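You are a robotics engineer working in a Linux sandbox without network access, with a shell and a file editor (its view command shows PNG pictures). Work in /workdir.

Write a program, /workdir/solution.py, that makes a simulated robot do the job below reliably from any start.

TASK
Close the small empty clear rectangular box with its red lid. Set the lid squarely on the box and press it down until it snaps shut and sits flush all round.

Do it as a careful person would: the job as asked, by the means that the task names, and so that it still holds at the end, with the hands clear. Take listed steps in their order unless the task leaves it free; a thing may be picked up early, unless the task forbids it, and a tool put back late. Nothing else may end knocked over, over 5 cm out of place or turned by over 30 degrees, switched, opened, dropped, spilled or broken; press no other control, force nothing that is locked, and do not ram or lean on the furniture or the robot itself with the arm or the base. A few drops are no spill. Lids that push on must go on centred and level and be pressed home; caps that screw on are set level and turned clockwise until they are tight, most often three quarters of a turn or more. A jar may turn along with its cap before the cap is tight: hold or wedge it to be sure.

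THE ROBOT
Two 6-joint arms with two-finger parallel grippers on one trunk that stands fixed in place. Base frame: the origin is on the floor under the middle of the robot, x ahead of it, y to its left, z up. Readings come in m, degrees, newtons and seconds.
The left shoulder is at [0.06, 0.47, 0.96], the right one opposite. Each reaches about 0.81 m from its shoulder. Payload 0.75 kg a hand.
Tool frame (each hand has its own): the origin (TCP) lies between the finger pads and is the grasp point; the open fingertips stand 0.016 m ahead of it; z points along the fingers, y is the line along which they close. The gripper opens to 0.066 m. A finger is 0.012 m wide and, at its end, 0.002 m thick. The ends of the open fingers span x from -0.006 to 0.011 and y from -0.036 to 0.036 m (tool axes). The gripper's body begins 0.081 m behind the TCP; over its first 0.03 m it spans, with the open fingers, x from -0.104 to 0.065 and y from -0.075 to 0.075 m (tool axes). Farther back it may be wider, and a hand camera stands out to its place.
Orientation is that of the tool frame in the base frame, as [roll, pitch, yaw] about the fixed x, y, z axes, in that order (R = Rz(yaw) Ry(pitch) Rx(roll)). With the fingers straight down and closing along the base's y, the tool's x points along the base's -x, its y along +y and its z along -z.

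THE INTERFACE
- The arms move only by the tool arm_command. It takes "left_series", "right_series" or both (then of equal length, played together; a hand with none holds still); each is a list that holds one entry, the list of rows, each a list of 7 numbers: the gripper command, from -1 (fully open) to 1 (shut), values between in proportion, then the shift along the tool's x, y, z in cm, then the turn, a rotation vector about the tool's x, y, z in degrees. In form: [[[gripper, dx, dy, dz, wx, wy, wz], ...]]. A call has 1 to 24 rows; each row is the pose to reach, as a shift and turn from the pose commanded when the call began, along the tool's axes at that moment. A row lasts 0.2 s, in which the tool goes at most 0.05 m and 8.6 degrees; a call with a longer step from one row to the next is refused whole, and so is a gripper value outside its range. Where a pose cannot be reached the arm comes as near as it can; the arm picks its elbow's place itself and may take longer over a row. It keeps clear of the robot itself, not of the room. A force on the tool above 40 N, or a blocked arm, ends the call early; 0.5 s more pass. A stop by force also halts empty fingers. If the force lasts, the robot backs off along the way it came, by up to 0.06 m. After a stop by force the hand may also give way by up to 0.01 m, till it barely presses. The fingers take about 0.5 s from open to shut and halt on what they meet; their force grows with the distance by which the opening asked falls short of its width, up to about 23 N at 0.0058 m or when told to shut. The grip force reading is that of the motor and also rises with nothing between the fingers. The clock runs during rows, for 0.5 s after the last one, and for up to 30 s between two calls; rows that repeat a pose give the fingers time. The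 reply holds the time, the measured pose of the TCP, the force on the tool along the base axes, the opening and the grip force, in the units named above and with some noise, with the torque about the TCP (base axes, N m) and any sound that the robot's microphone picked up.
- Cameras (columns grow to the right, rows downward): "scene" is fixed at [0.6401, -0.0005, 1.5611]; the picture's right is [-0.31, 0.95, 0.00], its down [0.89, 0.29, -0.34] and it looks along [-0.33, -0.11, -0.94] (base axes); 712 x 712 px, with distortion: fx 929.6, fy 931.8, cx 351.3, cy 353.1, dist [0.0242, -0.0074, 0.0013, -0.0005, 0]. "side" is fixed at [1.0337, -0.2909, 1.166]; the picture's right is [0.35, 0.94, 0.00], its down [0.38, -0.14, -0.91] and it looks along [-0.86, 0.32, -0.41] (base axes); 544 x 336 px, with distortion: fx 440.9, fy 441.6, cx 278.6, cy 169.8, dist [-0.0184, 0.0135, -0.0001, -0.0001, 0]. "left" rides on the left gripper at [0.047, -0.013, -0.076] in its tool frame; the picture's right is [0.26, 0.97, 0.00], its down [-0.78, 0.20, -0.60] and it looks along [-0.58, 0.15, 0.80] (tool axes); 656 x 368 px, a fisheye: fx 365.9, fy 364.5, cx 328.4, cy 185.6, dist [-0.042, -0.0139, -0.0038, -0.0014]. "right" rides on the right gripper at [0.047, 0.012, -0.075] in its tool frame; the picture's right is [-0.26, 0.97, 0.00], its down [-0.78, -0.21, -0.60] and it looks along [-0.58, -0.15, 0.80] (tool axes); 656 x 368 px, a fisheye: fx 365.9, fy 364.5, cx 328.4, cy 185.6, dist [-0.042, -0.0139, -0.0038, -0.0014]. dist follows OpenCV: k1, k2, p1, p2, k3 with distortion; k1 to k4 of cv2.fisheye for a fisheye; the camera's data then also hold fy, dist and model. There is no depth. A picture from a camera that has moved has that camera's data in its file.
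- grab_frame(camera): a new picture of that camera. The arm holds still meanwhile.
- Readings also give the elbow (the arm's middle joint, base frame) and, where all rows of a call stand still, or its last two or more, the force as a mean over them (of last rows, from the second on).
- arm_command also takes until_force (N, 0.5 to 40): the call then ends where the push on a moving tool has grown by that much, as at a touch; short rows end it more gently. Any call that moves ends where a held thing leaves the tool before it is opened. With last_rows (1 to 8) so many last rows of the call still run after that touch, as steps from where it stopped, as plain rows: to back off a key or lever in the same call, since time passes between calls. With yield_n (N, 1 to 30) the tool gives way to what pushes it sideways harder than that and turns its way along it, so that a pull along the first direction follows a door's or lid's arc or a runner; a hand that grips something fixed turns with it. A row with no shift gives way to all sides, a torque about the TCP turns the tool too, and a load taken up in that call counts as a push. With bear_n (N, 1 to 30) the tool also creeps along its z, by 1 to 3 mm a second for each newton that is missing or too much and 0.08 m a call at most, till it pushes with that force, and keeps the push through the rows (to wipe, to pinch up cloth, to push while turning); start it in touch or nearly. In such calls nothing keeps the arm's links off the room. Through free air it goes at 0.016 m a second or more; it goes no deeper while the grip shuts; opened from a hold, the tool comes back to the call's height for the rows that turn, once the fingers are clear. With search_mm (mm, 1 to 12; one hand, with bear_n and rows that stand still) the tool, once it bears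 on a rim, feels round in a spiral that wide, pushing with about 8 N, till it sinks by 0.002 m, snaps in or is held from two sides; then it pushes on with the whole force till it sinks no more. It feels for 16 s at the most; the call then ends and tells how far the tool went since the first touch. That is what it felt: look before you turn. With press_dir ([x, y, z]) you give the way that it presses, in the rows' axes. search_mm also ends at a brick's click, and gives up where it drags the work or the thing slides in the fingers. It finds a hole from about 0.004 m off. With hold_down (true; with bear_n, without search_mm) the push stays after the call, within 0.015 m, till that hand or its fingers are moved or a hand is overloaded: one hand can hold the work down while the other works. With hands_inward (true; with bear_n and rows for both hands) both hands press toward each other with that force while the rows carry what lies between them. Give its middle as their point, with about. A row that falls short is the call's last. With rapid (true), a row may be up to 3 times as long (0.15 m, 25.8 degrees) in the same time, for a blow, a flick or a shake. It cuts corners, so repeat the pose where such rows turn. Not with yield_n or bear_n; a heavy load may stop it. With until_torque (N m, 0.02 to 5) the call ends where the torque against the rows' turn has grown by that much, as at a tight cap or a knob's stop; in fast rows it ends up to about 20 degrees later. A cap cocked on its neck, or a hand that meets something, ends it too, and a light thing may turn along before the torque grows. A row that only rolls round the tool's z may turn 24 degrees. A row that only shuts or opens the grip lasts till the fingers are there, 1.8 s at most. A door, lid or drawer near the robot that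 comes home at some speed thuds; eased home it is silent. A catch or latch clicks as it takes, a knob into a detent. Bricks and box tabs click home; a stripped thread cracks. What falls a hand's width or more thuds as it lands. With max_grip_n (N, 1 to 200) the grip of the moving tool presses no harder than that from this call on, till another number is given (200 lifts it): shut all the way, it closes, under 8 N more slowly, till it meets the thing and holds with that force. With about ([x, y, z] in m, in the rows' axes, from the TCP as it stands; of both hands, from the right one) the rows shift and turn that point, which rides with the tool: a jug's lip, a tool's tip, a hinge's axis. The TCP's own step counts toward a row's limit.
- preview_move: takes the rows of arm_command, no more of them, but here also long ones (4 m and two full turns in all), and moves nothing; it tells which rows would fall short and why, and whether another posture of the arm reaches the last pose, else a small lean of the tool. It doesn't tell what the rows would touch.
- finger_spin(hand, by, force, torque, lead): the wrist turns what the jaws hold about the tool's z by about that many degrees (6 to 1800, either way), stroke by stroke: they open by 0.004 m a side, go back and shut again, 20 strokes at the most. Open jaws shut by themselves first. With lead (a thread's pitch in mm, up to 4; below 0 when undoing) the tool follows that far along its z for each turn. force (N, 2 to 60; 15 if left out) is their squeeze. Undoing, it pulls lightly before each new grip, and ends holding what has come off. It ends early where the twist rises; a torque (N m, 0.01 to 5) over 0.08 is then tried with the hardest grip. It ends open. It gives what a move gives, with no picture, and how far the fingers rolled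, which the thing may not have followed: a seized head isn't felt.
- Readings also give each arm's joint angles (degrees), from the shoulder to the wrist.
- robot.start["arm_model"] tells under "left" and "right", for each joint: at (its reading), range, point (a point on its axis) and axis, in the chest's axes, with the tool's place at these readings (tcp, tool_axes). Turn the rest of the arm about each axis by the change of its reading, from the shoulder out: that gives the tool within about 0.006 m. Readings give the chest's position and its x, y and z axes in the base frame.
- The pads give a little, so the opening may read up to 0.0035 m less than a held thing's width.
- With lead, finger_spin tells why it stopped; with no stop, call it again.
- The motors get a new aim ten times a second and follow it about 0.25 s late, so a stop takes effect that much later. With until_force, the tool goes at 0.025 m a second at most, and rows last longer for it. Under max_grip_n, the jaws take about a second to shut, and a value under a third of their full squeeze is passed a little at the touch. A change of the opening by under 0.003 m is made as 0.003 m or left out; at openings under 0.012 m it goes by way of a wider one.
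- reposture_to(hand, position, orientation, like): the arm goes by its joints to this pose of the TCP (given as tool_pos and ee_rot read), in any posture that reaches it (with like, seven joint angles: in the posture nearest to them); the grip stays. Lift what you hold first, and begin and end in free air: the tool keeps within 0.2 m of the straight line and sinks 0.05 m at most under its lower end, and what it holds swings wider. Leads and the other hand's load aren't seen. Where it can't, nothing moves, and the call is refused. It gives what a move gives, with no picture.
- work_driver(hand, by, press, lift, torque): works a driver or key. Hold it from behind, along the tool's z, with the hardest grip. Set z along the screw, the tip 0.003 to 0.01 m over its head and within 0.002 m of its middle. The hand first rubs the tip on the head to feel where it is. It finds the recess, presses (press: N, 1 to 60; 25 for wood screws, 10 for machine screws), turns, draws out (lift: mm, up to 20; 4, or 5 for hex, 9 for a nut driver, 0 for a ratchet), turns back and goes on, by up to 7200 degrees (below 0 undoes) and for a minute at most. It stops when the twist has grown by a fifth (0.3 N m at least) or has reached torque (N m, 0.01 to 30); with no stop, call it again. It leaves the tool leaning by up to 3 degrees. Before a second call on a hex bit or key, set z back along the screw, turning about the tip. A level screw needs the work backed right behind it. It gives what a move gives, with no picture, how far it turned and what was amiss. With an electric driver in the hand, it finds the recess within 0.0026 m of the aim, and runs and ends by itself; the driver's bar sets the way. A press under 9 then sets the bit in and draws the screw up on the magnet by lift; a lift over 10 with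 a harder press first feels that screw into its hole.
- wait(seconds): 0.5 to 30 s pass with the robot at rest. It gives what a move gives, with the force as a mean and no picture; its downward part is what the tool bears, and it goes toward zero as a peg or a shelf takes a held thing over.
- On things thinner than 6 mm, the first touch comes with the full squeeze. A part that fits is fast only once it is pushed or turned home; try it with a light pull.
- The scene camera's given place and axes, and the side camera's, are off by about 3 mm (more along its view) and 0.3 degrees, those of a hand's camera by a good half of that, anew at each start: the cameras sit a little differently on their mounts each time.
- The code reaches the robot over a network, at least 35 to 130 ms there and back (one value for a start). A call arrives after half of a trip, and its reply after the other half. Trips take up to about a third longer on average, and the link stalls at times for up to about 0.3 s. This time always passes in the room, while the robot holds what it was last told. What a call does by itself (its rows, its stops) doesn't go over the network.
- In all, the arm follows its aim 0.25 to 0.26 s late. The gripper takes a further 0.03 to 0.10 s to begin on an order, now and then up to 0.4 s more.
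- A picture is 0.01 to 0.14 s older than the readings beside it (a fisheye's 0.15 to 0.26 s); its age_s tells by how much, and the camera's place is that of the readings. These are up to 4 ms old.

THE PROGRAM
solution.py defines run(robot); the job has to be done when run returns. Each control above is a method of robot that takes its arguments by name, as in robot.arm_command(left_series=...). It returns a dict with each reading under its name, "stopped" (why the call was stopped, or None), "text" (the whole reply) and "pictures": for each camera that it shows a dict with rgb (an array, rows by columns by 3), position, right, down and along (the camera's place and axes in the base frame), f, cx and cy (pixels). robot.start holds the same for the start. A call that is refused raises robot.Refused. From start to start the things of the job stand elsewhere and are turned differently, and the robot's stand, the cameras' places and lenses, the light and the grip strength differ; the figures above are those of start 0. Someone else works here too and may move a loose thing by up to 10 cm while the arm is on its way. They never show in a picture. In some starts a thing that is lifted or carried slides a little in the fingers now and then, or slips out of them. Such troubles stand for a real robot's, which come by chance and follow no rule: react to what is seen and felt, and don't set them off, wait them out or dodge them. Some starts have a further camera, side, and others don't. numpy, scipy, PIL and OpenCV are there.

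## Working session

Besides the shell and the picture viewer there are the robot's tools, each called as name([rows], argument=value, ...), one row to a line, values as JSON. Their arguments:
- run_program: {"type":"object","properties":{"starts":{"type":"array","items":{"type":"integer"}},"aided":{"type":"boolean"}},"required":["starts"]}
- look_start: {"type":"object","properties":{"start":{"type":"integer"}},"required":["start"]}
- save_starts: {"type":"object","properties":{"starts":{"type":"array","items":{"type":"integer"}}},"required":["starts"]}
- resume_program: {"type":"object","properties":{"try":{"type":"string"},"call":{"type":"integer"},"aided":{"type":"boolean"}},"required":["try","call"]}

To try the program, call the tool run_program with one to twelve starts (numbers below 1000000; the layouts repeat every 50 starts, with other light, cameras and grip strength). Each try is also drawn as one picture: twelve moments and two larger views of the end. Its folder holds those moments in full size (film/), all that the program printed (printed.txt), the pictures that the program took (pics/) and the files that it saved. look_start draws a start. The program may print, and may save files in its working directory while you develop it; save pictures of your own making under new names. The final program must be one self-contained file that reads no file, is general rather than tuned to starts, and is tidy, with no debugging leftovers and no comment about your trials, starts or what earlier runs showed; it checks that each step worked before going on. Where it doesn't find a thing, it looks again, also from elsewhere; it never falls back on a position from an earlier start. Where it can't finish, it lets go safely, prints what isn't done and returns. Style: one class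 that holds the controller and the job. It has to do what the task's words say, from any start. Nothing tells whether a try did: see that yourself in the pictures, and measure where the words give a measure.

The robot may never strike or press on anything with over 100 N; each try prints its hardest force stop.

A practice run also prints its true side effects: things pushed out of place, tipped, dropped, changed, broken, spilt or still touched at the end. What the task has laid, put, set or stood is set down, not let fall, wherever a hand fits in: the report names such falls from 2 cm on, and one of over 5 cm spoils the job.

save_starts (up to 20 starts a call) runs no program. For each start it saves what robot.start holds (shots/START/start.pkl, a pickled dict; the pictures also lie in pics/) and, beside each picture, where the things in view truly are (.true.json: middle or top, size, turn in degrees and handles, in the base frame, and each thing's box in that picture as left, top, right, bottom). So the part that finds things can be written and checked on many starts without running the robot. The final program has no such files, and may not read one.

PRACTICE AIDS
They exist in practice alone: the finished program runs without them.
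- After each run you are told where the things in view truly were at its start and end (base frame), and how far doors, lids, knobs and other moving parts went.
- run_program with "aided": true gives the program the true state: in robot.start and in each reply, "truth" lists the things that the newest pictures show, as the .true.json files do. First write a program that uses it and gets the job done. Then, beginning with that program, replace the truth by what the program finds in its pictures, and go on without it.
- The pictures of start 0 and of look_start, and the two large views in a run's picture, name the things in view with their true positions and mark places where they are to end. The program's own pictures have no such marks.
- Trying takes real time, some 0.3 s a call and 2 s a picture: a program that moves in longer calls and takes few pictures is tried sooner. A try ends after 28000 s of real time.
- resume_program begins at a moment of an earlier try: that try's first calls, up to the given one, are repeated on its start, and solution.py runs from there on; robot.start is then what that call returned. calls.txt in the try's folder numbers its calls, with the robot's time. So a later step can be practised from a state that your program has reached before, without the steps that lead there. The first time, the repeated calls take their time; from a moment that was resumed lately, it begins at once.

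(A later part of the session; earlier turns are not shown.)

```bash
cd /workdir; sed -n 1,420p core.py
```

```text
"""Close the clear box with its red lid.

The lid is wider than the gripper opens, so it is pinched by the edges of one of its end tabs.
Poses are 4 x 4 matrices in metres; small differences between poses are in mm and degrees.
"""
import itertools
from types import SimpleNamespace

import cv2
import numpy as np
from numpy.linalg import inv, norm
from scipy.spatial import ConvexHull
from scipy.spatial.transform import Rotation


def pose(shift=(0, 0, 0), turn=(0, 0, 0)):
    """The pose with this origin and this rotation vector."""
    matrix = np.eye(4)
    matrix[:3, :3] = cv2.Rodrigues(np.radians(np.array(turn, float)))[0]
    matrix[:3, 3] = shift
    return matrix


def apply(matrix, points):
    return np.asarray(points) @ matrix[:3, :3].T + matrix[:3, 3]


def unit(vectors):
    return vectors / norm(vectors, axis=-1, keepdims=True)


def between(start, end):
    """The shift and the turn, in the outer frame's axes, that lead from one pose to another."""
    turn = Rotation.from_matrix(end[:3, :3] @ start[:3, :3].T).as_rotvec(degrees=True)
    return np.r_[1000 * (end[:3, 3] - start[:3, 3]), turn]


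def moved(start, step):
    """The pose that such a shift and turn lead to."""
    return pose(start[:3, 3] + np.asarray(step[:3]) / 1000, step[3:]) @ pose(-start[:3, 3]) @ start


def raised(start, height):
    return pose((0, 0, height)) @ start


def levelled(start, height):
    """The level pose at this height that has the same place and heading."""
    return pose((*start[:2, 3], height), (0, 0, np.degrees(np.arctan2(start[1, 0], start[0, 0]))))


def tilt(matrix):
    return np.degrees(np.arccos(np.clip(matrix[2, 2], -1, 1)))


def ring(length, width, radius, height, spacing):
    """Points round a level rounded rectangle, and their outward directions."""
    a, b, arc = length / 2 - radius, width / 2 - radius, radius * np.pi / 2
    count = round((a + b + arc) / spacing)
    run = (np.arange(count) + 0.5) * (a + b + arc) / count
    angle = np.clip((run - b) / radius, 0, np.pi / 2)
    out = np.c_[np.cos(angle), np.sin(angle), np.zeros(count)]
    points = np.c_[a - np.maximum(run - b - arc, 0), np.minimum(run, b), np.full(count, height)]
    return [np.vstack([q, q[::-1] * [-1, 1, 1], q * [-1, -1, 1], q[::-1] * [1, -1, 1]])
            for q in (points + radius * out, out)]


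class BoxCloser:
    # The lid's frame lies in the middle of its skirt's lower edge, x along its length.
    LID = (0.170, 0.098, 0.030)
    LID_HEIGHT, LID_FLOOR, TAB_DROP, TAB_WIDTH = 0.017, 0.013, 0.010, 0.050
    # The box's frame is that of a lid lying loose in its seat. The rim is a round bead.
    RIM, RIM_HEIGHT, BEAD = (0.157, 0.085, 0.0235), 0.0055, (0.0025, 0.0035)
    SEAT_HEIGHT = 0.052
    # Over the seat: the carrying height, and two poses from which the hand's camera sees the rim.
    CARRY, HIGH, LOW = 0.055, pose((0.008, 0, 0.07)), pose((0.014, 0, 0.029))

    # The corners of a fingertip in the tool's frame, and the tool with its fingers down.
    TIP_FRONT, TIP_REAR = np.array([-0.0013, 0, 0.016]), np.array([0.009, 0, 0.016])
    OPEN, AJAR, SHUT = -1.0, -0.85, 1.0
    DOWN, ABOUT_FACE = pose(turn=(0, 180, 0)), pose(turn=(0, 0, 180))
    PITCHES = (22, 26, 30)
    SAFE_HEIGHT = 0.26

    def __init__(self, robot):
        self.robot, self.reading = robot, robot.start
        self.arms = [self.make_arm(name) for name in ("right", "left")]
        self.lid_parts = self.make_lid()
        self.table = self.box = self.lid = self.spot = self.holder = None
        self.placed = self.snapped = self.box_stayed = False

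    def call(self, control, **arguments):
        try:
            reply = getattr(self.robot, control)(**arguments)
        except self.robot.Refused as refusal:
            raise RuntimeError(f"a call was refused: {refusal}") from refusal
        self.snapped |= any(line.startswith("heard") and "snap" in line for line in reply["text"].splitlines())
        return reply

    # ---- Arms ----

    def make_arm(self, name):
        model, used = self.reading["arm_model"][name], [0, 1, 3, 4, 5, 6]
        chest = np.array(self.reading["chest position"])
        home = pose(chest + model["tcp"], Rotation.from_matrix(np.transpose(model["tool_axes"])).as_rotvec(degrees=True))
        arm = SimpleNamespace(
            name=name, used=used, home=home, zero=np.array(model["at"])[used], limits=np.array(model["range"])[used],
            points=np.array(model["point"])[used] + chest, axes=unit(np.array(model["axis"])[used]),
            lag=np.array([[-0.15, -1.6, -0.1, 0, -0.5, 0], [0.15, 0.7, 0.5, 0, -0.1, 0]]), way=np.zeros(6, int),
            bias=np.eye(4), mount=None, grip=self.OPEN, held=None, setbacks=[])
        arm.aim = self.read_pose(arm)
        return arm

    def read_pose(self, arm):
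        turn = Rotation.from_euler("xyz", self.reading[arm.name + "_ee_rot"], degrees=True)
        return pose(self.reading[arm.name + "_tool_pos"], turn.as_rotvec(degrees=True))

    def tool(self, arm):
        """Where the tool is: its reading, put right by what the cameras have shown."""
        return self.read_pose(arm) @ arm.bias

    def joints(self, arm):
        angles = np.array(self.reading[arm.name + "_joint angles"])[arm.used]
        exact = self.inverse(arm, self.read_pose(arm), angles)
        return angles if exact is None else exact

    @staticmethod
    def forward(arm, angles):
        """The tool's pose at these joint angles, and its Jacobian."""
        link, axes, points = np.eye(4), [], []
        for axis, point, angle in zip(arm.axes, arm.points, angles - arm.zero):
            axes.append(link[:3, :3] @ axis)
            points.append(apply(link, point))
            turn = pose(turn=axis * angle)
            turn[:3, 3] = point - turn[:3, :3] @ point
            link = link @ turn
        tool = link @ arm.home
        return tool, np.c_[np.radians(1000 * np.cross(axes, tool[:3, 3] - points)), axes].T

    def inverse(self, arm, goal, near=None):
        """Joint angles for a pose, or None. With no posture to be near to, the wrist bends down."""
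        wrist = apply(goal @ inv(arm.home), arm.points[4]) - arm.points[1]
        if norm(wrist) > 0.61:
            return None
        angles = near
        if near is None:
            waist = np.degrees(np.arctan2(wrist[1], wrist[0]))
            heading = np.degrees(np.arctan2(-goal[1, 0], -goal[0, 0]))
            angles = np.array([waist, 20, 90, 0, 60, (waist - heading + 180) % 360 - 180])
        weights = np.array([1, 1, 1, 3, 3, 3])
        for _ in range(30):
            tool, jacobian = self.forward(arm, angles)
            error, jacobian = between(tool, goal) * weights, jacobian * weights[:, None]
            if norm(error) < 0.05:
                if near is None and angles[4] < 0:
                    angles = (angles * [1, 1, 1, 1, -1, 1] + [180, 180, 180, 0, 180, 0]) % 360 - 180
                return angles if np.all((angles > arm.limits[:, 0]) & (angles < arm.limits[:, 1])) else None
            step = np.linalg.solve(jacobian.T @ jacobian + 0.01 * np.eye(6), jacobian.T @ error)
            angles = angles + step * min(1, 25 / abs(step).max())
        return None

    def send(self, arm, aims):
        """Command a series of tool poses, as they read."""
        rows = [arm.aim]
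        for aim in aims:
            start, step = rows[-1], between(rows[-1], aim)
            count = int(max(norm(step[:3]) / 45, norm(step[3:]) / 8)) + 1
            rows += [moved(start, step * (k + 1) / count) for k in range(count)]
        for first in range(1, len(rows), 24):
            part = rows[first:first + 24]
            steps = [between(np.eye(4), inv(arm.aim) @ row) / [10, 10, 10, 1, 1, 1] for row in part]
            series = {arm.name + "_series": [[[arm.grip, *step.tolist()] for step in steps]]}
            self.reading = self.call("arm_command", **series)
            arm.aim = part[-1]
            if self.reading["stopped"]:
                arm.aim = self.read_pose(arm)
                raise RuntimeError(f"the {arm.name} arm was stopped: {self.reading['stopped']}")

    @staticmethod
    def eased(count):
        """Parts of a way of so many strides, with a gentle start and end: the soft joints overshoot otherwise."""
        strides = np.r_[0.5, np.ones(count - 1), 0.4, 0.1]
        return np.cumsum(strides) / strides.sum()

    def follow(self, arm, postures, learn=False):
        """Pass through joint postures. Each joint is aimed past its goal by the lag that it has shown."""
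        last, aims, each = self.joints(arm), [], np.arange(6)
        moving = abs(postures - last).max(0) > 0.05
        for posture in postures:
            arm.way = np.where(moving, posture > last, arm.way)
            aimed, last = posture + arm.lag[arm.way, each], posture
            aims.append(self.forward(arm, aimed)[0])
        self.send(arm, aims + aims[-1:])
        if learn:
            change = np.clip(last - self.joints(arm), -1.5, 1.5)
            arm.lag[arm.way[:3], each[:3]] += (change * moving)[:3]
            arm.lag[:, 3:] = np.clip(arm.lag[:, 3:] + 0.4 * change[3:], -2, 2)

    def move(self, arm, goal, stride=20, about=np.eye(4), learn=False):
        """Move a frame that rides with the tool straight to a pose, at most stride mm a row."""
        start = self.tool(arm) @ about
        step, postures = between(start, goal), [self.joints(arm)]
        for part in self.eased(int(max(norm(step[:3]), 5 * norm(step[3:])) / stride) + 1):
            postures.append(self.inverse(arm, moved(start, step * part) @ inv(arm.bias @ about), postures[-1]))
            if postures[-1] is None:
                raise RuntimeError(f"the {arm.name} arm cannot reach along that way")
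        self.follow(arm, postures[1:], learn)

    def settle(self, arm, goal, tolerance, stride=10, about=np.eye(4), tries=5):
        """Move until the frame is within so many mm of the pose; returns what is left."""
        for _ in range(tries):
            self.move(arm, goal, stride, about, learn=True)
            error = between(self.tool(arm) @ about, goal)
            left = np.hypot(norm(error[:3]), norm(error[3:]))
            if left < tolerance:
                break
        if left > 10:
            raise RuntimeError(f"something holds the {arm.name} arm back")
        return left

    def travel(self, arm, goal):
        """Take an empty hand to a pose by way of a safe height."""
        height = 1.0 if self.table is None else self.table + self.SAFE_HEIGHT
        here = self.tool(arm)
        if here[2, 3] < height - 0.06:
            self.move(arm, raised(here, height - 0.04 - here[2, 3]), 30)
        start = self.joints(arm)
        end = self.inverse(arm, raised(goal, max(0, height - 0.04 - goal[2, 3])) @ inv(arm.bias))
        if end is None:
            raise RuntimeError(f"the {arm.name} arm cannot reach that place")
        self.follow(arm, start + np.outer(self.eased(int(abs(end - start).max() / 5) + 1), end - start))
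        if goal[2, 3] < height - 0.04:
            self.move(arm, goal, 25)

    def park(self, arm):
        goal = pose((0.33, 0.96 * arm.points[1, 1], 1.02)) @ self.DOWN
        if norm(between(self.tool(arm), goal)[:3]) > 40:
            self.travel(arm, goal)

    def set_grip(self, arm, grip):
        arm.grip = grip
        self.send(arm, [arm.aim] * 5)

    def holds_tab(self, arm):
        return -0.0035 < self.reading[arm.name + "_finger_gap"] - self.TAB_WIDTH < 0.0005

    # ---- Pictures ----

    def look(self, camera):
        """A new picture; a hand's camera is placed by the corrected tool pose."""
        view = self.make_view(self.call("grab_frame", camera=camera)["pictures"][camera])
        for arm in self.arms:
            if arm.name == camera:
                view.pose = inv(self.read_pose(arm)) @ view.pose
                if arm.mount is None and arm.grip == self.OPEN:
                    tips = self.fit(view, np.eye(4), self.finger_outline, self.dark_edges, (22, 12, 6, 3, 3), (3, 0.15))
                    arm.mount = inv(tips.pose) if tips.share > 0.8 else None
                view.pose = self.tool(arm) @ (np.eye(4) if arm.mount is None else arm.mount) @ view.pose
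        return view

    def views(self):
        """Pictures of the table, as many as are asked for: from the fixed cameras, then from each hand."""
        for camera in ("scene", "side"):
            if camera in self.robot.start["pictures"]:
                yield self.look(camera)
        for arm in self.arms:
            for x, inward in ((0.38, 0.25), (0.33, 0.42), (0.5, 0.3)):
                y = arm.points[1, 1] - inward * np.sign(arm.points[1, 1])
                self.travel(arm, pose((x, y, 1.03)) @ self.DOWN)
                yield self.look(arm.name)
            self.park(arm)

    @staticmethod
    def make_view(picture):
        axes = Rotation.from_matrix(np.transpose([picture["right"], picture["down"], picture["along"]]))
        rgb = cv2.GaussianBlur(np.asarray(picture["rgb"], np.float32), (0, 0), 0.6)
        red, green, blue = cv2.split(rgb)
        off_hue = np.maximum(abs(green - blue) - 0.15 * (red - green), 0)  # Orange and pink are not the lid's red.
        return SimpleNamespace(
            pose=pose(picture["position"], axes.as_rotvec(degrees=True)), rgb=rgb,
            red=np.maximum(red - green - 2 * off_hue, 0) / (red + green + 25), blue=np.log(blue + 20), light=rgb.max(2),
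            focal=np.array([picture["f"], picture.get("fy", picture["f"])]), centre=np.array([picture["cx"], picture["cy"]]),
            dist=np.array(picture.get("dist", np.zeros(5)), float), fisheye=picture.get("model") == "fisheye")

    @staticmethod
    def project(view, points):
        x, y, z = np.moveaxis(apply(inv(view.pose), points), -1, 0)
        d = view.dist
        if view.fisheye:
            radius = np.hypot(x, y) + 1e-12
            angle = np.minimum(np.arctan2(radius, z), 1.3)
            gain = angle * np.polyval([*d[::-1], 1], angle ** 2) / radius
            u, v = x * gain, y * gain
        else:
            x, y = np.clip([x, y] / np.maximum(z, 1e-3), -1, 1)
            square = x * x + y * y
            gain = np.polyval([d[4], d[1], d[0], 1], square) + 2 * (d[2] * y + d[3] * x)
            u, v = x * gain + d[3] * square, y * gain + d[2] * square
        return np.stack([u, v], -1) * view.focal + view.centre

    @staticmethod
    def sample(image, pixels):
        return cv2.remap(image, pixels.astype(np.float32), None, cv2.INTER_LINEAR, borderMode=cv2.BORDER_REPLICATE)

    @staticmethod
    def in_picture(view, pixels):
        return np.all((pixels > 4) & (pixels < np.array(view.red.shape[::-1]) - 5), axis=-1)

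    # ---- Outlines: points as seen from an eye in the thing's frame, and the directions across them ----

    def make_lid(self):
        layers = [(0, 0)] + [(0.0035 * (1 - np.cos(a)), self.LID_HEIGHT - 0.0039 * (1 - np.sin(a)))
                             for a in np.radians([0, 30, 60, 90])]
        body = [ring(*(np.array(self.LID) - inset * np.array([2, 2, 1])), z, 0.004)[0] for inset, z in layers]
        end, side = self.LID[0] / 2, self.TAB_WIDTH / 2
        tab = np.array(list(itertools.product((end - 0.002, end), (-side, side), (-self.TAB_DROP, 0.012))))
        return [np.vstack(body), tab, tab * [-1, 1, 1]]

    def lid_outline(self, eye):
        ahead = -unit(eye)
        right = unit(np.cross(ahead, [0.3, 0.5, 0.81]))

        def flat(points):
            return (points - eye) @ np.c_[right, np.cross(ahead, right)] / ((points - eye) @ ahead)[:, None]

        hulls = [ConvexHull(flat(part)) for part in self.lid_parts]
        points, normals = [], []
        for part, hull, spacing in zip(self.lid_parts, hulls, (0.004, 0.002, 0.002)):
            corners = part[hull.vertices]
            sides = np.roll(corners, -1, 0) - corners
            lengths = norm(np.cross(sides, unit(corners - eye)), axis=1)
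            runs = np.r_[0, np.cumsum(lengths)]
            marks = np.arange(spacing / 2, runs[-1], spacing)
            k = np.searchsorted(runs, marks) - 1
            point = corners[k] + sides[k] * ((marks - runs[k]) / lengths[k])[:, None]
            normal = unit(np.cross(sides[k], point - eye))
            normal *= np.sign(np.sum(normal * (point - part.mean(0)), 1))[:, None]
            beside = np.c_[flat(point + 0.0005 * normal), np.ones(len(point))]
            free = np.all([(beside @ other.equations.T).max(1) > 0 for other in hulls], 0)
            points.append(point[free])
            normals.append(normal[free])
        return np.vstack(points), np.vstack(normals)

    def box_outline(self, eye):
        points, out = ring(*self.RIM, self.RIM_HEIGHT, 0.003)
        return points, unit(np.cross(np.cross([0, 0, 1], out), points - eye))

    def finger_outline(self, eye):
        points, normals = [], []
        for side in (1, -1):
            front, rear = (corner + [0, 0.033 * side, 0] for corner in (self.TIP_FRONT, self.TIP_REAR))
            for start, edge in ((front, [-0.0036, 0, -0.02]), (front, rear - front), (rear, [0.0047, 0.0064 * side, -0.02])):
                normal = unit(np.cross(edge, start - eye))
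                normal *= np.sign(normal @ (start - (front + rear) / 2 + [0, 0, 0.01]))
                points.append(start + np.outer(np.linspace(0.15, 0.85, 8), edge))
                normals.append(np.tile(normal, (8, 1)))
        return np.vstack(points), np.vstack(normals)

    # ---- Edge finders: read(image, d) gives the picture d pixels across each outline point ----

    @staticmethod
    def peak(scores, offsets):
        k = np.clip(scores.argmax(1), 1, len(offsets) - 2)
        before, best, after = (scores[np.arange(len(k)), k + i] for i in (-1, 0, 1))
        fine = np.clip(0.5 * (after - before) / np.maximum(2 * best - before - after, 1e-6), -1, 1)
        return offsets[k] + fine * (offsets[1] - offsets[0]), best

    def red_edges(self, view, read, offsets, scale, normals):
        inner, inside, outside, outer = (read(view.red, offsets + d) for d in (-3, -2, 2, 3))
        scores = (inside - outside) * (inner > 0.13) * (outer < 0.16) * (1 - 0.3 * abs(offsets) / offsets[-1])
        rough, found = offsets[scores.argmax(1)], scores.max(1) > 0.06
        colours = read(view.rgb, rough[:, None] + np.arange(-3, 3.1, 0.5))
        lid, beyond = colours[:, :2].mean(1, keepdims=True), colours[:, -2:].mean(1, keepdims=True)
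        cover = np.sum((colours - beyond) * (lid - beyond), 2) / (np.sum((lid - beyond) ** 2, 2) + 1e-6)
        if found.any():  # Something far darker than the lid may be a part of the robot in front of it.
            found &= (beyond.max((1, 2)) > 0.4 * np.median(lid[found, 0, 0])) | (offsets[-1] < 6)
        return rough + (np.clip(cover, -0.1, 1.1).sum(1) - 6.5) / 2, found

    def bead_edges(self, view, read, offsets, scale, normals):
        half = 1000 * (np.interp(abs(normals[:, 2]), (0, 1), self.BEAD) * scale)[:, None]
        blur = np.clip(0.3 * half, 1, 1.5)
        falls = [read(view.blue, offsets + side * (half - blur)) - read(view.blue, offsets + side * (half + blur))
                 for side in (1, -1)]
        offset, best = self.peak(np.sqrt(np.prod(np.clip(falls, 0, 0.12) + 0.01, 0)), offsets)
        return offset, best > 0.03

    def dark_edges(self, view, read, offsets, scale, normals):
        deep, inside, outside = (read(view.light, offsets + d) for d in (-4, -1.5, 1.5))
        darkest = inside.min(1, keepdims=True)
        offset, best = self.peak((outside - inside) / (darkest + 20) * np.minimum(1, (darkest + 40) / (deep + 1)), offsets)
        return offset, best > 0.25

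    # ---- Finding things ----

    def fit(self, view, guess, outline, edges, reaches, slack):
        """Pull an outline onto the edges within so many pixels of it.

        slack is how far off the guess may be, as (mm, degrees) or for all six freedoms. Returns the pose,
        its information matrix and the share of the outline that lies on edges.
        """
        place, prior = guess, np.diag(np.repeat(slack, 6 // len(slack)) ** -2.0)
        for reach in reaches:
            points, normals = outline(apply(inv(place), view.pose[:3, 3]))
            points, normals = apply(place, points), normals @ place[:3, :3].T
            pixels = self.project(view, points)
            across = self.project(view, points + normals / 1000) - pixels
            scale = norm(across, axis=1) + 1e-9
            across /= scale[:, None]

            def read(image, distance):
                return self.sample(image, pixels[:, None] + across[:, None] * distance[..., None])

            offset, found = edges(view, read, np.arange(-reach, reach + 0.1, 0.5), scale, normals)
            found &= self.in_picture(view, pixels + across * offset[:, None])
            jacobian = np.c_[normals, np.radians(1000 * np.cross(points - place[:3, 3], normals))] * scale[:, None]
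            step, spread = np.zeros(6), max(0.4, reach / 5)
            for patience in (4, 2, 1, 1):
                weights = found / (spread ** 2 + ((offset - jacobian @ step) / patience) ** 2) / 1.5
                information = jacobian.T @ (jacobian * weights[:, None])
                step = np.linalg.solve(information + prior, jacobian.T @ (weights * offset) + prior @ between(place, guess))
```

```bash
cd /workdir; sed -n 420,810p core.py
```

```text
                step = np.linalg.solve(information + prior, jacobian.T @ (weights * offset) + prior @ between(place, guess))
            place = moved(place, step)
        share = np.mean(found & (abs(offset - jacobian @ step) < 1))
        return SimpleNamespace(pose=place, information=information, share=share)

    def fit_lid(self, view, guesses, reach=25, slack=(20, 10)):
        reaches = [r for r in (40, 25, 15, 8, 5) if r <= reach] + [3, 3]
        fits = [self.fit(view, guess, self.lid_outline, self.red_edges, reaches, slack) for guess in guesses]
        return max(fits, key=lambda fit: fit.share)

    def search(self, view, image, shape, height, band):
        """The best place for a level rounded rectangle that is bright in the image, or has a bright band for a rim."""
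        cell, margin = 0.002, 45
        x, y = np.meshgrid(np.arange(0.1, 0.9, cell), np.arange(-0.55, 0.55, cell), indexing="ij")
        pixels = self.project(view, np.stack([x, y, np.full_like(x, height)], -1))
        plan, seen = self.sample(cv2.GaussianBlur(image, (0, 0), 0.8), pixels), self.in_picture(view, pixels)
        falls = []
        for angle in np.arange(24) * np.pi / 12:
            shift = np.float32([[1, 0, -2.5 * np.sin(angle)], [0, 1, -2.5 * np.cos(angle)]])
            beside = cv2.warpAffine(plan, shift, plan.shape[::-1], borderMode=cv2.BORDER_REPLICATE)
            falls.append(np.tanh((plan - beside) / 0.05) * seen)
        if band:
            falls = [0.35 * a + 0.15 * b + 0.5 * np.minimum(a, b) for a, b in zip(falls, falls[12:] + falls[:12])]
        points, out = ring(*shape, 0, 0.007)
        rows, columns = np.array(plan.shape) - 2 * margin
        best = (-1, None)
        for yaw in range(0, 180, 3):
            turn = pose(turn=(0, 0, yaw))
            cells = np.round(apply(turn, points)[:, :2] / cell).astype(int) + margin
            ways = np.round((np.arctan2(out[:, 1], out[:, 0]) + np.radians(yaw)) * 12 / np.pi).astype(int) % 24
            scores = sum(falls[way][i:i + rows, j:j + columns] for (i, j), way in zip(cells, ways)) / len(points)
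            if scores.max() > best[0]:
                at = tuple(np.array(np.unravel_index(scores.argmax(), scores.shape)) + margin)
                best = (scores.max(), pose((x[at], y[at], height)) @ turn)
        return best

    def find_lid(self, view):
        heights = np.arange(0.66, 0.87, 0.03) if self.table is None else self.table + np.array([0.02, 0.045, 0.07])
        shape = np.array(self.LID) - [0.005, 0.005, 0.0025]
        _, place = max((self.search(view, np.clip(view.red, 0.12, 0.3), shape, height, False) for height in heights),
                       key=lambda found: found[0])
        place = raised(place, -self.LID_HEIGHT / 2)
        lid = self.fit_lid(view, [place], 15)
        if lid.share < 0.85:
            leans = [pose(turn=turn) for turn in ((0, 0, 0), (25, 0, 0), (-25, 0, 0), (0, 20, 0), (0, -20, 0))]
            lid = self.fit_lid(view, [place @ lean for lean in leans], 25, (30, 15))
        return lid.pose if lid.share > 0.5 else None

    def find_box(self, view):
        score, place = self.search(view, view.blue, self.RIM, self.table + self.SEAT_HEIGHT + self.RIM_HEIGHT, True)
        box = self.fit(view, raised(place, -self.RIM_HEIGHT), self.box_outline, self.bead_edges,
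                       (8, 5, 3, 3), (10, 10, 3, 0.1, 0.1, 5))
        return box.pose if score > 0.4 and box.share > 0.6 else None

    def correct(self, arm, supposed, seen):
        """Put the tool's pose right, as far as a fit tells where a thing that rides with it truly is."""
        tool, lever = self.tool(arm), np.eye(6)
        lever[:3, 3:] = np.radians(1000 * np.cross(np.eye(3), supposed[:3, 3] - tool[:3, 3])).T
        weight, prior = lever.T @ seen.information / 4, np.diag(np.repeat([30.0, 8.0], 3) ** -2)
        step = np.linalg.solve(weight @ lever + prior, weight @ between(supposed, seen.pose))
        arm.bias = inv(self.read_pose(arm)) @ moved(tool, step)

    # ---- Planning ----

    def grasp(self, pitch, depth=0.0):
        """The tool's pose in the frame of a lid that it holds by the tab at -x.

        With no depth the fingers' rear corners are level with the tab's lower edge. Their front
        edges touch the skirt, and their front corners reach in under it.
        """
        turn = pose(turn=(0, -pitch, 0)) @ self.DOWN
        front, rear = apply(turn, [self.TIP_FRONT, self.TIP_REAR])
        below = self.TAB_DROP + depth - (front[2] - rear[2])
        corner = np.array([0.0006 - self.LID[0] / 2 + below * np.tan(np.radians(pitch - 10)), 0, -below])
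        return pose(corner - front) @ turn

    def strain(self, arm, tools):
        """How awkward a series of tool poses is for an arm; infinite if it cannot follow them."""
        worst, angles = 0, None
        for tool in tools:
            angles = self.inverse(arm, tool, angles)
            if angles is None or angles[4] < 3 or angles[2] < 30:
                return np.inf
            heel = apply(tool, [[0.065, y, -0.09] for y in (-0.04, 0.04)])[:, 0].min()
            excess = [(60 - angles[2]) / 15, (16 - angles[4]) / 6, (0.18 - heel) / 0.025,
                      *(20 - (arm.limits[:, 1] - angles)) / 8, *(20 - (angles - arm.limits[:, 0])) / 8]
            setbacks = sum(norm(between(tool, place) * [1, 1, 0.5, 15, 15, 15]) < 60 for place in arm.setbacks)
            worst = max(worst, np.sum(np.maximum(excess, 0) ** 2) + setbacks)
        return worst

    def carried(self, lid):
        return levelled(lid, self.box[2, 3] + self.CARRY)

    def leg(self, arm, grasp, start, end):
        """The strain of carrying the lid from one pose to another."""
        first, step = self.carried(start), between(self.carried(start), self.carried(end))
        way = [end] + [moved(first, step * part) for part in (1, 0.66, 0.33, 0)] + [start]
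        return self.strain(arm, [lid @ grasp for lid in way]) + (step[5] / 150) ** 2

    def plan(self, arm, grasp, lid):
        """The cheapest way to the box with this hold: (cost, next pose of the lid, taker, taker's pitch)."""
        seats = (self.box, self.box @ self.ABOUT_FACE)
        options = [(self.leg(arm, grasp, lid, seat), seat, None, None) for seat in seats]
        if min(option[0] for option in options) > 3:
            other = self.arms[arm is self.arms[0]]
            for part, heading in itertools.product((0.3, 0.6, 0.9), range(0, 360, 20)):
                meeting = self.carried(pose(lid[:3, 3] + part * (self.box - lid)[:3, 3], (0, 0, heading)))
                first = self.leg(arm, grasp, lid, meeting)
                for seat, pitch in itertools.product(seats, self.PITCHES if first < 6 else ()):
                    second = self.leg(other, self.grasp(pitch), meeting @ self.ABOUT_FACE, seat)
                    options.append((3 + first + second + self.pitch_cost(pitch), meeting, other, pitch))
        return min(options, key=lambda option: option[0])

    @staticmethod
    def pitch_cost(pitch):
        return ((pitch - 30) / 5) ** 2

    def plan_pick(self):
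        """The arm, the lid's pose with the tab to take at -x, and the pitch of the fingers."""
        options = []
        for arm, lid, pitch in itertools.product(self.arms, (self.lid, self.lid @ self.ABOUT_FACE), self.PITCHES):
            cost = self.strain(arm, [lid @ self.grasp(pitch)]) + self.pitch_cost(pitch)
            if cost < np.inf:
                options.append((cost + self.plan(arm, self.grasp(pitch), lid)[0], arm, lid, pitch))
        if not options or min(option[0] for option in options) == np.inf:
            raise RuntimeError("no hand can bring the lid to the box")
        return min(options, key=lambda option: option[0])[1:]

    def free_place(self, arm):
        """The handiest pose on the table for the held lid, near where it was first found."""
        options = []
        for part, heading in itertools.product((0, 0.15, 0.3), range(0, 360, 20)):
            place = pose(self.spot + part * (self.box[:3, 3] - self.spot) * [1, 1, 0], (0, 0, heading))
            options.append((self.leg(arm, inv(arm.held), self.tool(arm) @ arm.held, place) + 10 * part, place))
        return min(options, key=lambda option: option[0])[1]

    def plan_press(self):
        """The arm, and its pose with the shut fingertips on the middle of the lid."""
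        options = []
        for arm in self.arms:
            reach = self.lid[:3, 3] - arm.points[1]
            turn = pose(turn=(0, 0, np.degrees(np.arctan2(reach[1], reach[0])))) @ pose(turn=(0, -20, 0)) @ self.DOWN
            tool = pose(apply(self.lid, (0, 0, self.LID_FLOOR))) @ turn @ pose(-self.TIP_REAR)
            options.append((self.strain(arm, [tool]), arm, tool))
        return min(options, key=lambda option: option[0])[1:]

    # ---- Sighting ----

    def survey(self):
        """With the arms out of the way, find the lid, and the box unless the lid covers it."""
        for arm in self.arms:
            self.park(arm)
        self.lid = next((lid for lid in map(self.find_lid, self.views()) if lid is not None), None)
        if self.lid is None:
            raise RuntimeError("the lid is not to be seen")
        if self.table is None:
            self.table, self.spot = self.lid[2, 3] - self.TAB_DROP, self.lid[:3, 3]
        lies_flat = self.lid[2, 3] < self.table + 0.022 and tilt(self.lid) < 7
        if lies_flat:
            self.lid = levelled(self.lid, self.spot[2])
        self.placed = self.placed and self.lies_on_box()
        if not self.placed:
            views = self.views() if lies_flat or self.box is None else [self.look("scene")]
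            self.box = next((box for box in map(self.find_box, views) if box is not None), self.box)
        if self.box is None:
            raise RuntimeError("the box is not to be seen")

    def lies_on_box(self):
        error = min((between(seat, self.lid) for seat in (self.box, self.box @ self.ABOUT_FACE)), key=lambda e: abs(e[5]))
        return norm(error[:2]) < 14 and abs(error[2]) < 14 and norm(error[3:]) < 8

    def sight_lid(self, arm, lid, wide=False):
        """Look at the lid from a hand, and correct that hand by it."""
        shifts = itertools.product((0, -0.03, 0.03), repeat=2) if wide else [(0, 0)]
        seen = self.fit_lid(self.look(arm.name), [lid @ pose((x, y, 0)) for x, y in shifts], 40 if wide else 25)
        error = between(seen.pose, lid)
        if seen.share < 0.35 or norm(error[:3]) > (50 if wide else 20) or norm(error[3:]) > 15:
            raise RuntimeError("the lid is not where it was")
        arm.bias = inv(self.read_pose(arm)) @ lid @ inv(seen.pose) @ self.tool(arm)

    def sight_held(self, arm):
        """Measure how the lid lies in the fingers; returns the picture."""
        view, tool = self.look(arm.name), self.tool(arm)
        seen = self.fit_lid(view, [tool @ arm.held], 5, (1.5, 1.5))
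        if seen.share < 0.55:
            pivots = [pose(self.TIP_FRONT, (0, -sag, 0)) @ pose(-self.TIP_FRONT) for sag in (0, -4, 4, 8, 14, 20)]
            slid = self.fit_lid(view, [tool @ pivot @ arm.held for pivot in pivots], 15, (4, 4))
            seen = max(seen, slid, key=lambda fit: fit.share)
        if not self.holds_tab(arm) or seen.share < 0.25:
            raise RuntimeError("the lid is not firmly in the fingers")
        arm.held = inv(tool) @ seen.pose
        return view

    def sight_carried(self, arm):
        """Correct a hand by where the scene camera sees the lid that it holds."""
        view, lid = self.look("scene"), self.tool(arm) @ arm.held
        shifts = itertools.product((0, -0.03, 0.03), repeat=2)
        seen = self.fit_lid(view, [lid @ pose((x, y, 0)) for x, y in shifts], 25, (15, 3))
        if seen.share > 0.35:
            self.correct(arm, lid, seen)

    def sight_box(self, arm, seat, wide=False):
        """The seat as the hand's camera sees it behind the fingertips, or None if it is not there."""
        view = self.sight_held(arm)
        camera = view.pose[:3, 3]
        horizon = np.cross(*(apply(self.tool(arm), self.TIP_REAR + np.outer((1, -1), (0, 0.025, 0))) - camera))
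        fits = []
        for x, y in itertools.product((0, -0.009, 0.009) if wide else (0,), repeat=2):
            guess = seat @ pose((x, y, 0))

            def outline(eye):
                points, normals = self.box_outline(eye)
                points_here = apply(guess, points)
                clear = ((points_here - camera) @ horizon > 0) & self.in_picture(view, self.project(view, points_here))
                return points[clear], normals[clear]

            if len(outline(apply(inv(guess), camera))[0]) > 15:
                slack = (8, 2.5) if wide else (3, 0.4)
                fits.append(self.fit(view, guess, outline, self.bead_edges, (15, 10, 6, 4, 3), slack))
        seen = max(fits, key=lambda fit: fit.share, default=None)
        return seen.pose if seen and seen.share > 0.65 else None

    # ---- The job ----

    def take(self, arm, lid, pitch, depth, push):
        """Close in on a tab by sight and pinch it."""
        grasp = self.grasp(pitch, depth)

        def station(back, up):
            return lid @ pose((-back, 0, up)) @ grasp

        arm.grip = self.OPEN
        self.travel(arm, station(0.045, 0.07))
        self.sight_lid(arm, lid, wide=True)
        self.settle(arm, station(0.02, 0.025), 4, 15)
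        self.sight_lid(arm, lid)
        arm.grip = self.AJAR
        self.settle(arm, station(0.008, 0.004), 2)
        self.sight_lid(arm, lid)
        self.settle(arm, station(0.005, 0.001), 1.2, 4, tries=3)
        self.move(arm, station(-push, 0.0005), 3)
        self.set_grip(arm, self.SHUT)
        arm.held = inv(grasp) @ pose((push / 2, 0, 0))
        self.sight_held(arm)
        slip = between(inv(arm.held), grasp)
        if slip[0] > 2 or slip[2] < -3 - 1000 * depth:
            arm.setbacks.append(station(0, 0))
            raise RuntimeError("the fingers have too little of the tab")
        self.holder = arm

    def pick(self):
        arm, lid, pitch = self.plan_pick()
        self.take(arm, lid, pitch, *((0, 0.004) if lid[2, 3] < self.table + 0.022 else (0.002, 0.002)))
        self.move(arm, raised(self.tool(arm), 0.015), 5, learn=True)
        self.sight_held(arm)

    def carry(self, arm, goal):
        """Bring the lid to a pose by way of the carrying height, with looks at the hold on the way."""
        start = self.carried(self.tool(arm) @ arm.held)
        step = between(start, goal)
        count = int(max(norm(step[:3]) / 130, norm(step[3:]) / 50)) + 1
        for part in np.linspace(0, 1, count + 1):
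            self.move(arm, moved(start, step * part), 15, arm.held)
            self.sight_held(arm)
        self.sight_carried(arm)
        self.settle(arm, goal, 3, about=arm.held)

    def hand_over(self, giver, meeting, taker, pitch):
        self.carry(giver, meeting)
        self.take(taker, self.tool(giver) @ giver.held @ self.ABOUT_FACE, pitch, 0.003, 0.001)
        self.let_go(giver)
        self.park(giver)

    def let_go(self, arm):
        """Open the fingers and draw them back from under the lid's skirt."""
        arm.held = None
        if self.holder is arm:
            self.holder = None
        self.set_grip(arm, self.OPEN)
        tool = self.tool(arm)
        self.move(arm, pose(0.02 * unit(tool[:3, 0] * [1, 1, 0]) + [0, 0, 0.015]) @ tool, 8)

    def set_down(self, arm):
        """Lower the lid onto what is under it, and let go."""
        lid = self.tool(arm) @ arm.held
        rest = self.box[2, 3] if norm((lid - self.box)[:2, 3]) < 0.11 else self.spot[2]
        self.move(arm, levelled(lid, rest + 0.003), 6, arm.held)
        self.let_go(arm)

    def find_box_again(self, arm):
        """Take the lid aside, out of the scene camera's way; lay it down if that is not enough."""
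        self.carry(arm, self.carried(self.free_place(arm)))
        box = self.find_box(self.look("scene"))
        if box is None:
            self.set_down(arm)
        else:
            self.box_stayed = min(norm(between(self.box, seat)) for seat in (box, box @ self.ABOUT_FACE)) < 4
            self.box = box

    def put(self, arm, seat):
        """Line the lid up over the box, lower it into its seat and let go."""
        self.carry(arm, seat @ self.HIGH)
        for look in range(4):
            seen = self.sight_box(arm, seat, wide=look == 0)
            if seen is None:
                if not self.box_stayed:
                    return self.find_box_again(arm)
                self.sight_carried(arm)
            else:
                seat = seen
            if norm(between(self.tool(arm) @ arm.held, seat @ self.LOW)) < 4:
                break
            self.settle(arm, seat @ self.LOW, 2, about=arm.held)
        self.settle(arm, raised(seat, 0.023), 1.2, 4, arm.held, tries=4)
        self.move(arm, raised(seat, 0.003), 3, arm.held)
        self.box, self.placed, self.box_stayed = levelled(seat, self.box[2, 3]), True, False
        return self.let_go(arm)

    def deliver(self, arm):
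        self.sight_held(arm)
        cost, goal, taker, pitch = self.plan(arm, inv(arm.held), self.tool(arm) @ arm.held)
        if cost == np.inf:
            raise RuntimeError("this hold cannot bring the lid to the box")
        if taker:
            self.hand_over(arm, goal, taker, pitch)
        else:
            self.put(arm, goal)

    def press(self):
        """Press on the middle of the lid, harder step by step, until it snaps."""
        self.lid = levelled(self.lid, self.box[2, 3])
        arm, tool = self.plan_press()
        self.travel(arm, pose(0.06 * unit(tool[:3, 0] * [1, 1, 0]) + [0, 0, 0.07]) @ tool)
        self.sight_lid(arm, self.lid, wide=True)
        arm.grip = self.SHUT
        self.settle(arm, raised(tool, 0.025), 5, 15)
        self.settle(arm, raised(tool, 0.008), 2, tries=2)
        lean = np.zeros(6)
        for depth in np.arange(0.002, 0.07, 0.004):
            aim = moved(raised(tool, -depth), lean)
            self.move(arm, aim)
            if self.snapped or self.reading[arm.name + "_wrist_force"][2] > 35:
                break
            lean[:2] = 0.7 * between(self.tool(arm), aim)[:2]  # The loaded arm bends outward and would drag the box.
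        self.move(arm, raised(tool, 0.03), 10)
        arm.grip = self.OPEN
        if not self.snapped:
            self.placed = False
            arm.setbacks.append(tool)
            raise RuntimeError("the lid does not snap")

    def recover(self):
        """Free each hand that has no firm hold of the lid."""
        for arm in self.arms:
            if arm is self.holder and self.holds_tab(arm):
                continue
            if arm.grip != self.OPEN or self.table is not None and self.tool(arm)[2, 3] < self.table + 0.15:
                self.let_go(arm)

    def work(self):
        """Do the next step. Returns whether the box is shut and the hands are clear."""
        if self.holder:
            self.deliver(self.holder)
            return False
        self.survey()
        if self.snapped:
            return True
        if self.placed:
            self.press()
        else:
            self.pick()
        return False

    def run(self):
        troubles = 0
        for _ in range(40):
            try:
                if self.work():
                    print("The box is shut." if self.placed else "The lid snapped, but is not seen to sit flush.")
                    return
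            except RuntimeError as trouble:
                print("Trouble:", trouble)
                troubles += 1
                if troubles > 6:
                    break
                self.recover()
        print("Not done: the lid has not snapped onto the box.")


def run(robot):
    BoxCloser(robot).run()
```

```bash
cd /workdir; cat dev.py; cat t12.py; cat rim.py ob.py; ls runs shots
```

```text
from core import *
import core, pickle, time, traceback
np.set_printoptions(precision=4,suppress=True,linewidth=200)
r1=lambda a:np.round(a,1)
def desc(T): return f"{np.round(T[:3,3],4)} rpy {r1(Rotation.from_matrix(T[:3,:3]).as_euler('xyz',degrees=True))}"
class Proxy:
    def __init__(s,robot): s._r=robot; s.n=0; s.truth=robot.start.get('truth')
    def __getattr__(s,k):
        a=getattr(s._r,k)
        if not callable(a) or k=='Refused': return a
        def f(**kw):
            s.n+=1; r=a(**kw)
            if r.get('truth'): s.truth=r['truth']
            for l in r['text'].split('\n'):
                if k=='arm_command' and not l.startswith(('time_s','left_','right_','chest','left joints','right joints')) and l.strip(): print('   !!',s.n,l)
            return r
        return f
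class Dev(BoxCloser):
    def __init__(s,robot): s.rec=[]; s.boxfits=[]; super().__init__(Proxy(robot))
    def tr(s):
        o=''
        for t in s.robot.truth or []:
            if t['name'] in ('lid','sample box'): o+=f" {t['name'][-3:]} {t['centre']} {t['yaw']} t{t['tilt']}"
        return o
    def look(s,cam):
        s.cam=cam; v=super().look(cam); v.name=cam; v.n=s.robot.n
        s.rec.append(dict(n=v.n,cam=cam,pose=v.pose,box=s.box,lid=s.lid,truth=s.robot.truth,held={a.name:s.tool(a)@a.held for a in s.arms if a.held is not None},stage=[f.name for f in traceback.extract_stack()[-4:-1]]))
        pickle.dump(s.rec,open('rec.pkl','wb')); return v
    def fit_lid(s,view,guesses,*a,**k):
        f=super().fit_lid(view,guesses,*a,**k)
        print(f'  [{view.n}] lid {view.name} share {f.share:.2f}',desc(f.pose),'d',r1(between(guesses[0],f.pose)),s.tr()); return f
    def find_box(s,view):
        b=super().find_box(view); print('  box',None if b is None else desc(b)); return b
    def follow(s,arm,postures,learn=False):
        try: super().follow(arm,postures,learn)
        finally:
            e=between(s.forward(arm,postures[-1])[0],s.read_pose(arm))
            print(f'    {s.robot.n} {arm.name[0]} err',r1(e),'q',np.round(s.joints(arm)),'F',s.reading[arm.name+'_wrist_force'],'gap',s.reading[arm.name+'_finger_gap'],'lag',np.round(arm.lag[:,:3].T.ravel(),2),s.tr() if not learn else '')
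    def plan_pick(s):
        t=time.time(); r=super().plan_pick(); print('  plan',r[0].name,desc(r[1]),r[2],round(time.time()-t,1),'s'); return r
    def fit(s,view,guess,outline,edges,*a):
        f=super().fit(view,guess,outline,edges,*a)
        if edges==s.bead_edges and s.cam!='scene': s.boxfits.append(f)
        return f
    def sight_box(s,arm,seat,wide=False):
        s.boxfits=[]; r=super().sight_box(arm,seat,wide); s.rec[-1].update(seat=seat,tool=s.tool(arm),lidheld=s.tool(arm)@arm.held,wide=wide); pickle.dump(s.rec,open('rec.pkl','wb'))
        if s.boxfits:
            f=max(s.boxfits,key=lambda f:f.share); rel=inv(f.pose)@s.tool(arm)@arm.held
            t={t['name']:t for t in s.robot.truth or []}; tr=''
            if 'lid' in t and 'sample box' in t:
                R=levelled(f.pose,0)[:3,:3]; tr=f"true {r1(1000*R.T@(np.array(t['lid']['centre'])-t['sample box']['centre']-[0,0,0.0305]))} yaw {(t['lid']['yaw']-t['sample box']['yaw']+90)%180-90} tilt {t['lid']['tilt']}"
            print('  BOXFIT',arm.name,'wide' if wide else 'near',f'share {f.share:.2f} d',r1(between(seat,f.pose)),'rel',r1(between(np.eye(4),rel)),tr)
        return r
    def sight_held(s,arm):
        try: return super().sight_held(arm)
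        finally:
            g=inv(arm.held); print('  held: tip front',r1(1000*apply(g,s.TIP_FRONT)),'rot',r1(between(s.DOWN,g)[3:]),'gap',s.reading[arm.name+'_finger_gap'])
for name in ('survey','pick','take','carry','hand_over','let_go','put','press','recover','set_down','find_box_again','deliver'):
    if hasattr(BoxCloser,name):
        def w(name):
            def f(s,*a,**k):
                print('==',name,'call',s.robot.n,'t',s.reading['time_s'],*[x.name if isinstance(x,SimpleNamespace) else desc(x) if isinstance(x,np.ndarray) and x.shape==(4,4) else x for x in a]); return getattr(BoxCloser,name)(s,*a,**k)
            return f
        setattr(Dev,name,w(name))
from dev import *; from t5 import things
class R:
    Refused=Exception
    def __init__(s,d): s.start=d
for s in range(30):
    d=pickle.load(open(f'shots/{s}/start.pkl','rb')); b=BoxCloser(R(d)); th=things(s)
    v=b.make_view(d['pictures']['scene']); t0=time.time(); lid=b.find_lid(v); t1=time.time()
    L=pose([*th['lid']['centre'][:2],0.73],[0,0,th['lid']['yaw']]); B=pose([*th['sample box']['centre'][:2],0.772],[0,0,th['sample box']['yaw']])
    b.table=0.72 if lid is None else lid[2,3]-0.01; box=b.find_box(v)
    b.lid,b.box=L,B; t2=time.time(); arm,l,pitch=b.plan_pick(); t3=time.time(); c,g,tk,p2=b.plan(arm,b.grasp(pitch),l)
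    q=b.inverse(arm,l@b.grasp(pitch)); print(s,np.round(q),None if lid is None else r1(between(L,lid)[:3]),None if box is None else r1(between(B,box)[:3]),f'{t1-t0:.1f}s {t3-t2:.1f}s',arm.name,pitch,round(c,1),tk and (tk.name,p2,desc(g)))
from core import *
import pickle,json,glob,os
from PIL import Image
np.set_printoptions(precision=2,suppress=True,linewidth=200)
def load(f):
    p=json.load(open(f[:-4]+'.json')); p['rgb']=np.array(Image.open(f).convert('RGB')); return p
def recs(run):
    rec=pickle.load(open(run+'/rec.pkl','rb')); fs=sorted(f for f in glob.glob(run+'/pics/*.png') if not os.path.basename(f).startswith('000'))
    assert len(fs)==len(rec),(len(fs),len(rec))
    for r,f in zip(rec,fs): r['file']=f
    return rec
def view_of(r):
    v=BoxCloser.make_view(load(r['file'])); v.pose=r['pose']; return v
def blank():
    b=BoxCloser.__new__(BoxCloser); b.lid_parts=b.make_lid(); return b
if __name__=='__main__':
    b=blank(); rec=recs('runs/013_start3'); o=[]
    for r in rec:
        if r['n'] in (43,48,51):
            v=view_of(r); box=r['box']
            if r['n']==43: box=raised(box,-0.022)@pose((0,0,0))
            def outline(eye):
                P,out=ring(*b.RIM,0.0045,0.002); N=unit(np.cross(np.cross([0,0,1],out),P-eye)); outline.N=N; return P,N
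            def edges(view,read,offsets,scale):
                half=(2.5+2.5*abs(outline.N[:,2]))[:,None]*scale[:,None]
                ims=[(read(view.blue,offsets+s*(half-1.5)),read(view.blue,offsets+s*(half+1.5))) for s in (1,-1)]
                falls=[a-c for a,c in ims]
                off,best=b.peak(np.sqrt(np.prod(np.clip(falls,0,0.3)+0.01,0)),offsets)
                return off,best>0.03
            f=b.fit(v,box,outline,edges,(30,20,12,8,5,3),(10,3))
            print(r['n'],between(box,f.pose),f.share)
            im=cv2.resize(np.clip(v.rgb[0:170,170:490,::-1],0,255).astype(np.uint8),None,fx=3,fy=3,interpolation=cv2.INTER_CUBIC)
            P,N=outline(apply(inv(f.pose),v.pose[:3,3]))
            for s in (1,-1):
                for p in b.project(v,apply(f.pose,P+s*N*(0.0025+0.0025*abs(N[:,2:])))):
                    cv2.circle(im,tuple(np.round((p-[170,0]+0.5)*3-0.5).astype(int)),1,(0,0,255),-1)
            o.append(im)
    cv2.imwrite('v/a.png',np.vstack(o))
"""refit box+lid on hand pictures and overlay: ob.py run n1 n2 ..."""
from rim import *
import sys
class B(BoxCloser):
    def __init__(s,r):
        s.lid_parts=s.make_lid(); s.r=r; s.v=view_of(r); s.arm=SimpleNamespace(name=r['cam'],held=inv(r['tool'])@r['held'][r['cam']]); s.fits=[]
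    def tool(s,arm): return s.r['tool']
    def look(s,c): return s.v
    def holds_tab(s,a): return True
    def fit(s,view,guess,outline,edges,*a):
        f=super().fit(view,guess,outline,edges,*a); f.outline=outline; f.box=edges==s.bead_edges; s.fits.append(f); return f
def truth_rel(r,R):
    t={t['name']:t for t in r['truth'] or []}
    if 'lid' in t and 'sample box' in t:
        return np.r_[1000*pose(turn=(0,0,np.degrees(np.arctan2(R[1,0],R[0,0]))))[:3,:3].T@(np.array(t['lid']['centre'])-t['sample box']['centre']-[0,0,0.0305]),t['lid']['tilt'],(t['lid']['yaw']-t['sample box']['yaw']+90)%180-90]
if __name__=='__main__':
    rec=recs(sys.argv[1]); ns=[int(x) for x in sys.argv[2:]]; o=[]
    for r in rec:
        if r['n'] in ns:
            b=B(r); v=b.v; seen=b.sight_box(b.arm,r['seat'],r['wide']); lid=r['tool']@b.arm.held
            f=max([f for f in b.fits if f.box],key=lambda f:f.share); seen=f.pose
            print(r['n'],'lidshare',[round(float(f.share),2) for f in b.fits if not f.box],'box',round(f.share,2),between(np.eye(4),inv(seen)@lid),truth_rel(r,seen))
            K=2.4; x0,x1,y0,y1=160,490,0,330
            im=cv2.resize(np.clip(v.rgb[y0:y1,x0:x1,::-1],0,255).astype(np.uint8),None,fx=K,fy=K,interpolation=cv2.INTER_CUBIC)
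            dot=lambda px,c:[cv2.circle(im,tuple(np.round((p-[x0,y0]+0.5)*K-0.5).astype(int)),1,c,-1) for p in px]
            dot(b.project(v,apply(lid,b.lid_outline(apply(inv(lid),v.pose[:3,3]))[0])),(0,255,0))
            P,N=b.box_outline(apply(inv(seen),v.pose[:3,3]))
            for s in (1,-1): dot(b.project(v,apply(seen,P+s*N*np.interp(abs(N[:,2:]),(0,1),b.BEAD))),(255,0,0))
            cv2.putText(im,str(r['n']),(5,20),0,0.7,(0,255,255),2); o.append(im)
    while len(o)%2: o.append(0*o[0])
    cv2.imwrite('v/a.png',np.vstack([np.hstack(o[i:i+2]) for i in range(0,len(o),2)]))
runs:
003_start2
004_start2
005_start2
006_start2
007_start2
008_start2
009_start2
010_start2
011_start0
012_start12
012_start3
013_start3
014_start2
015_start3
016_start12
016_start2
016_start5
016_start7

shots:
0
1
10
11
12
13
14
15
16
17
18
19
2
20
21
22
23
24
25
26
27
28
29
3
4
5
6
7
8
9
```

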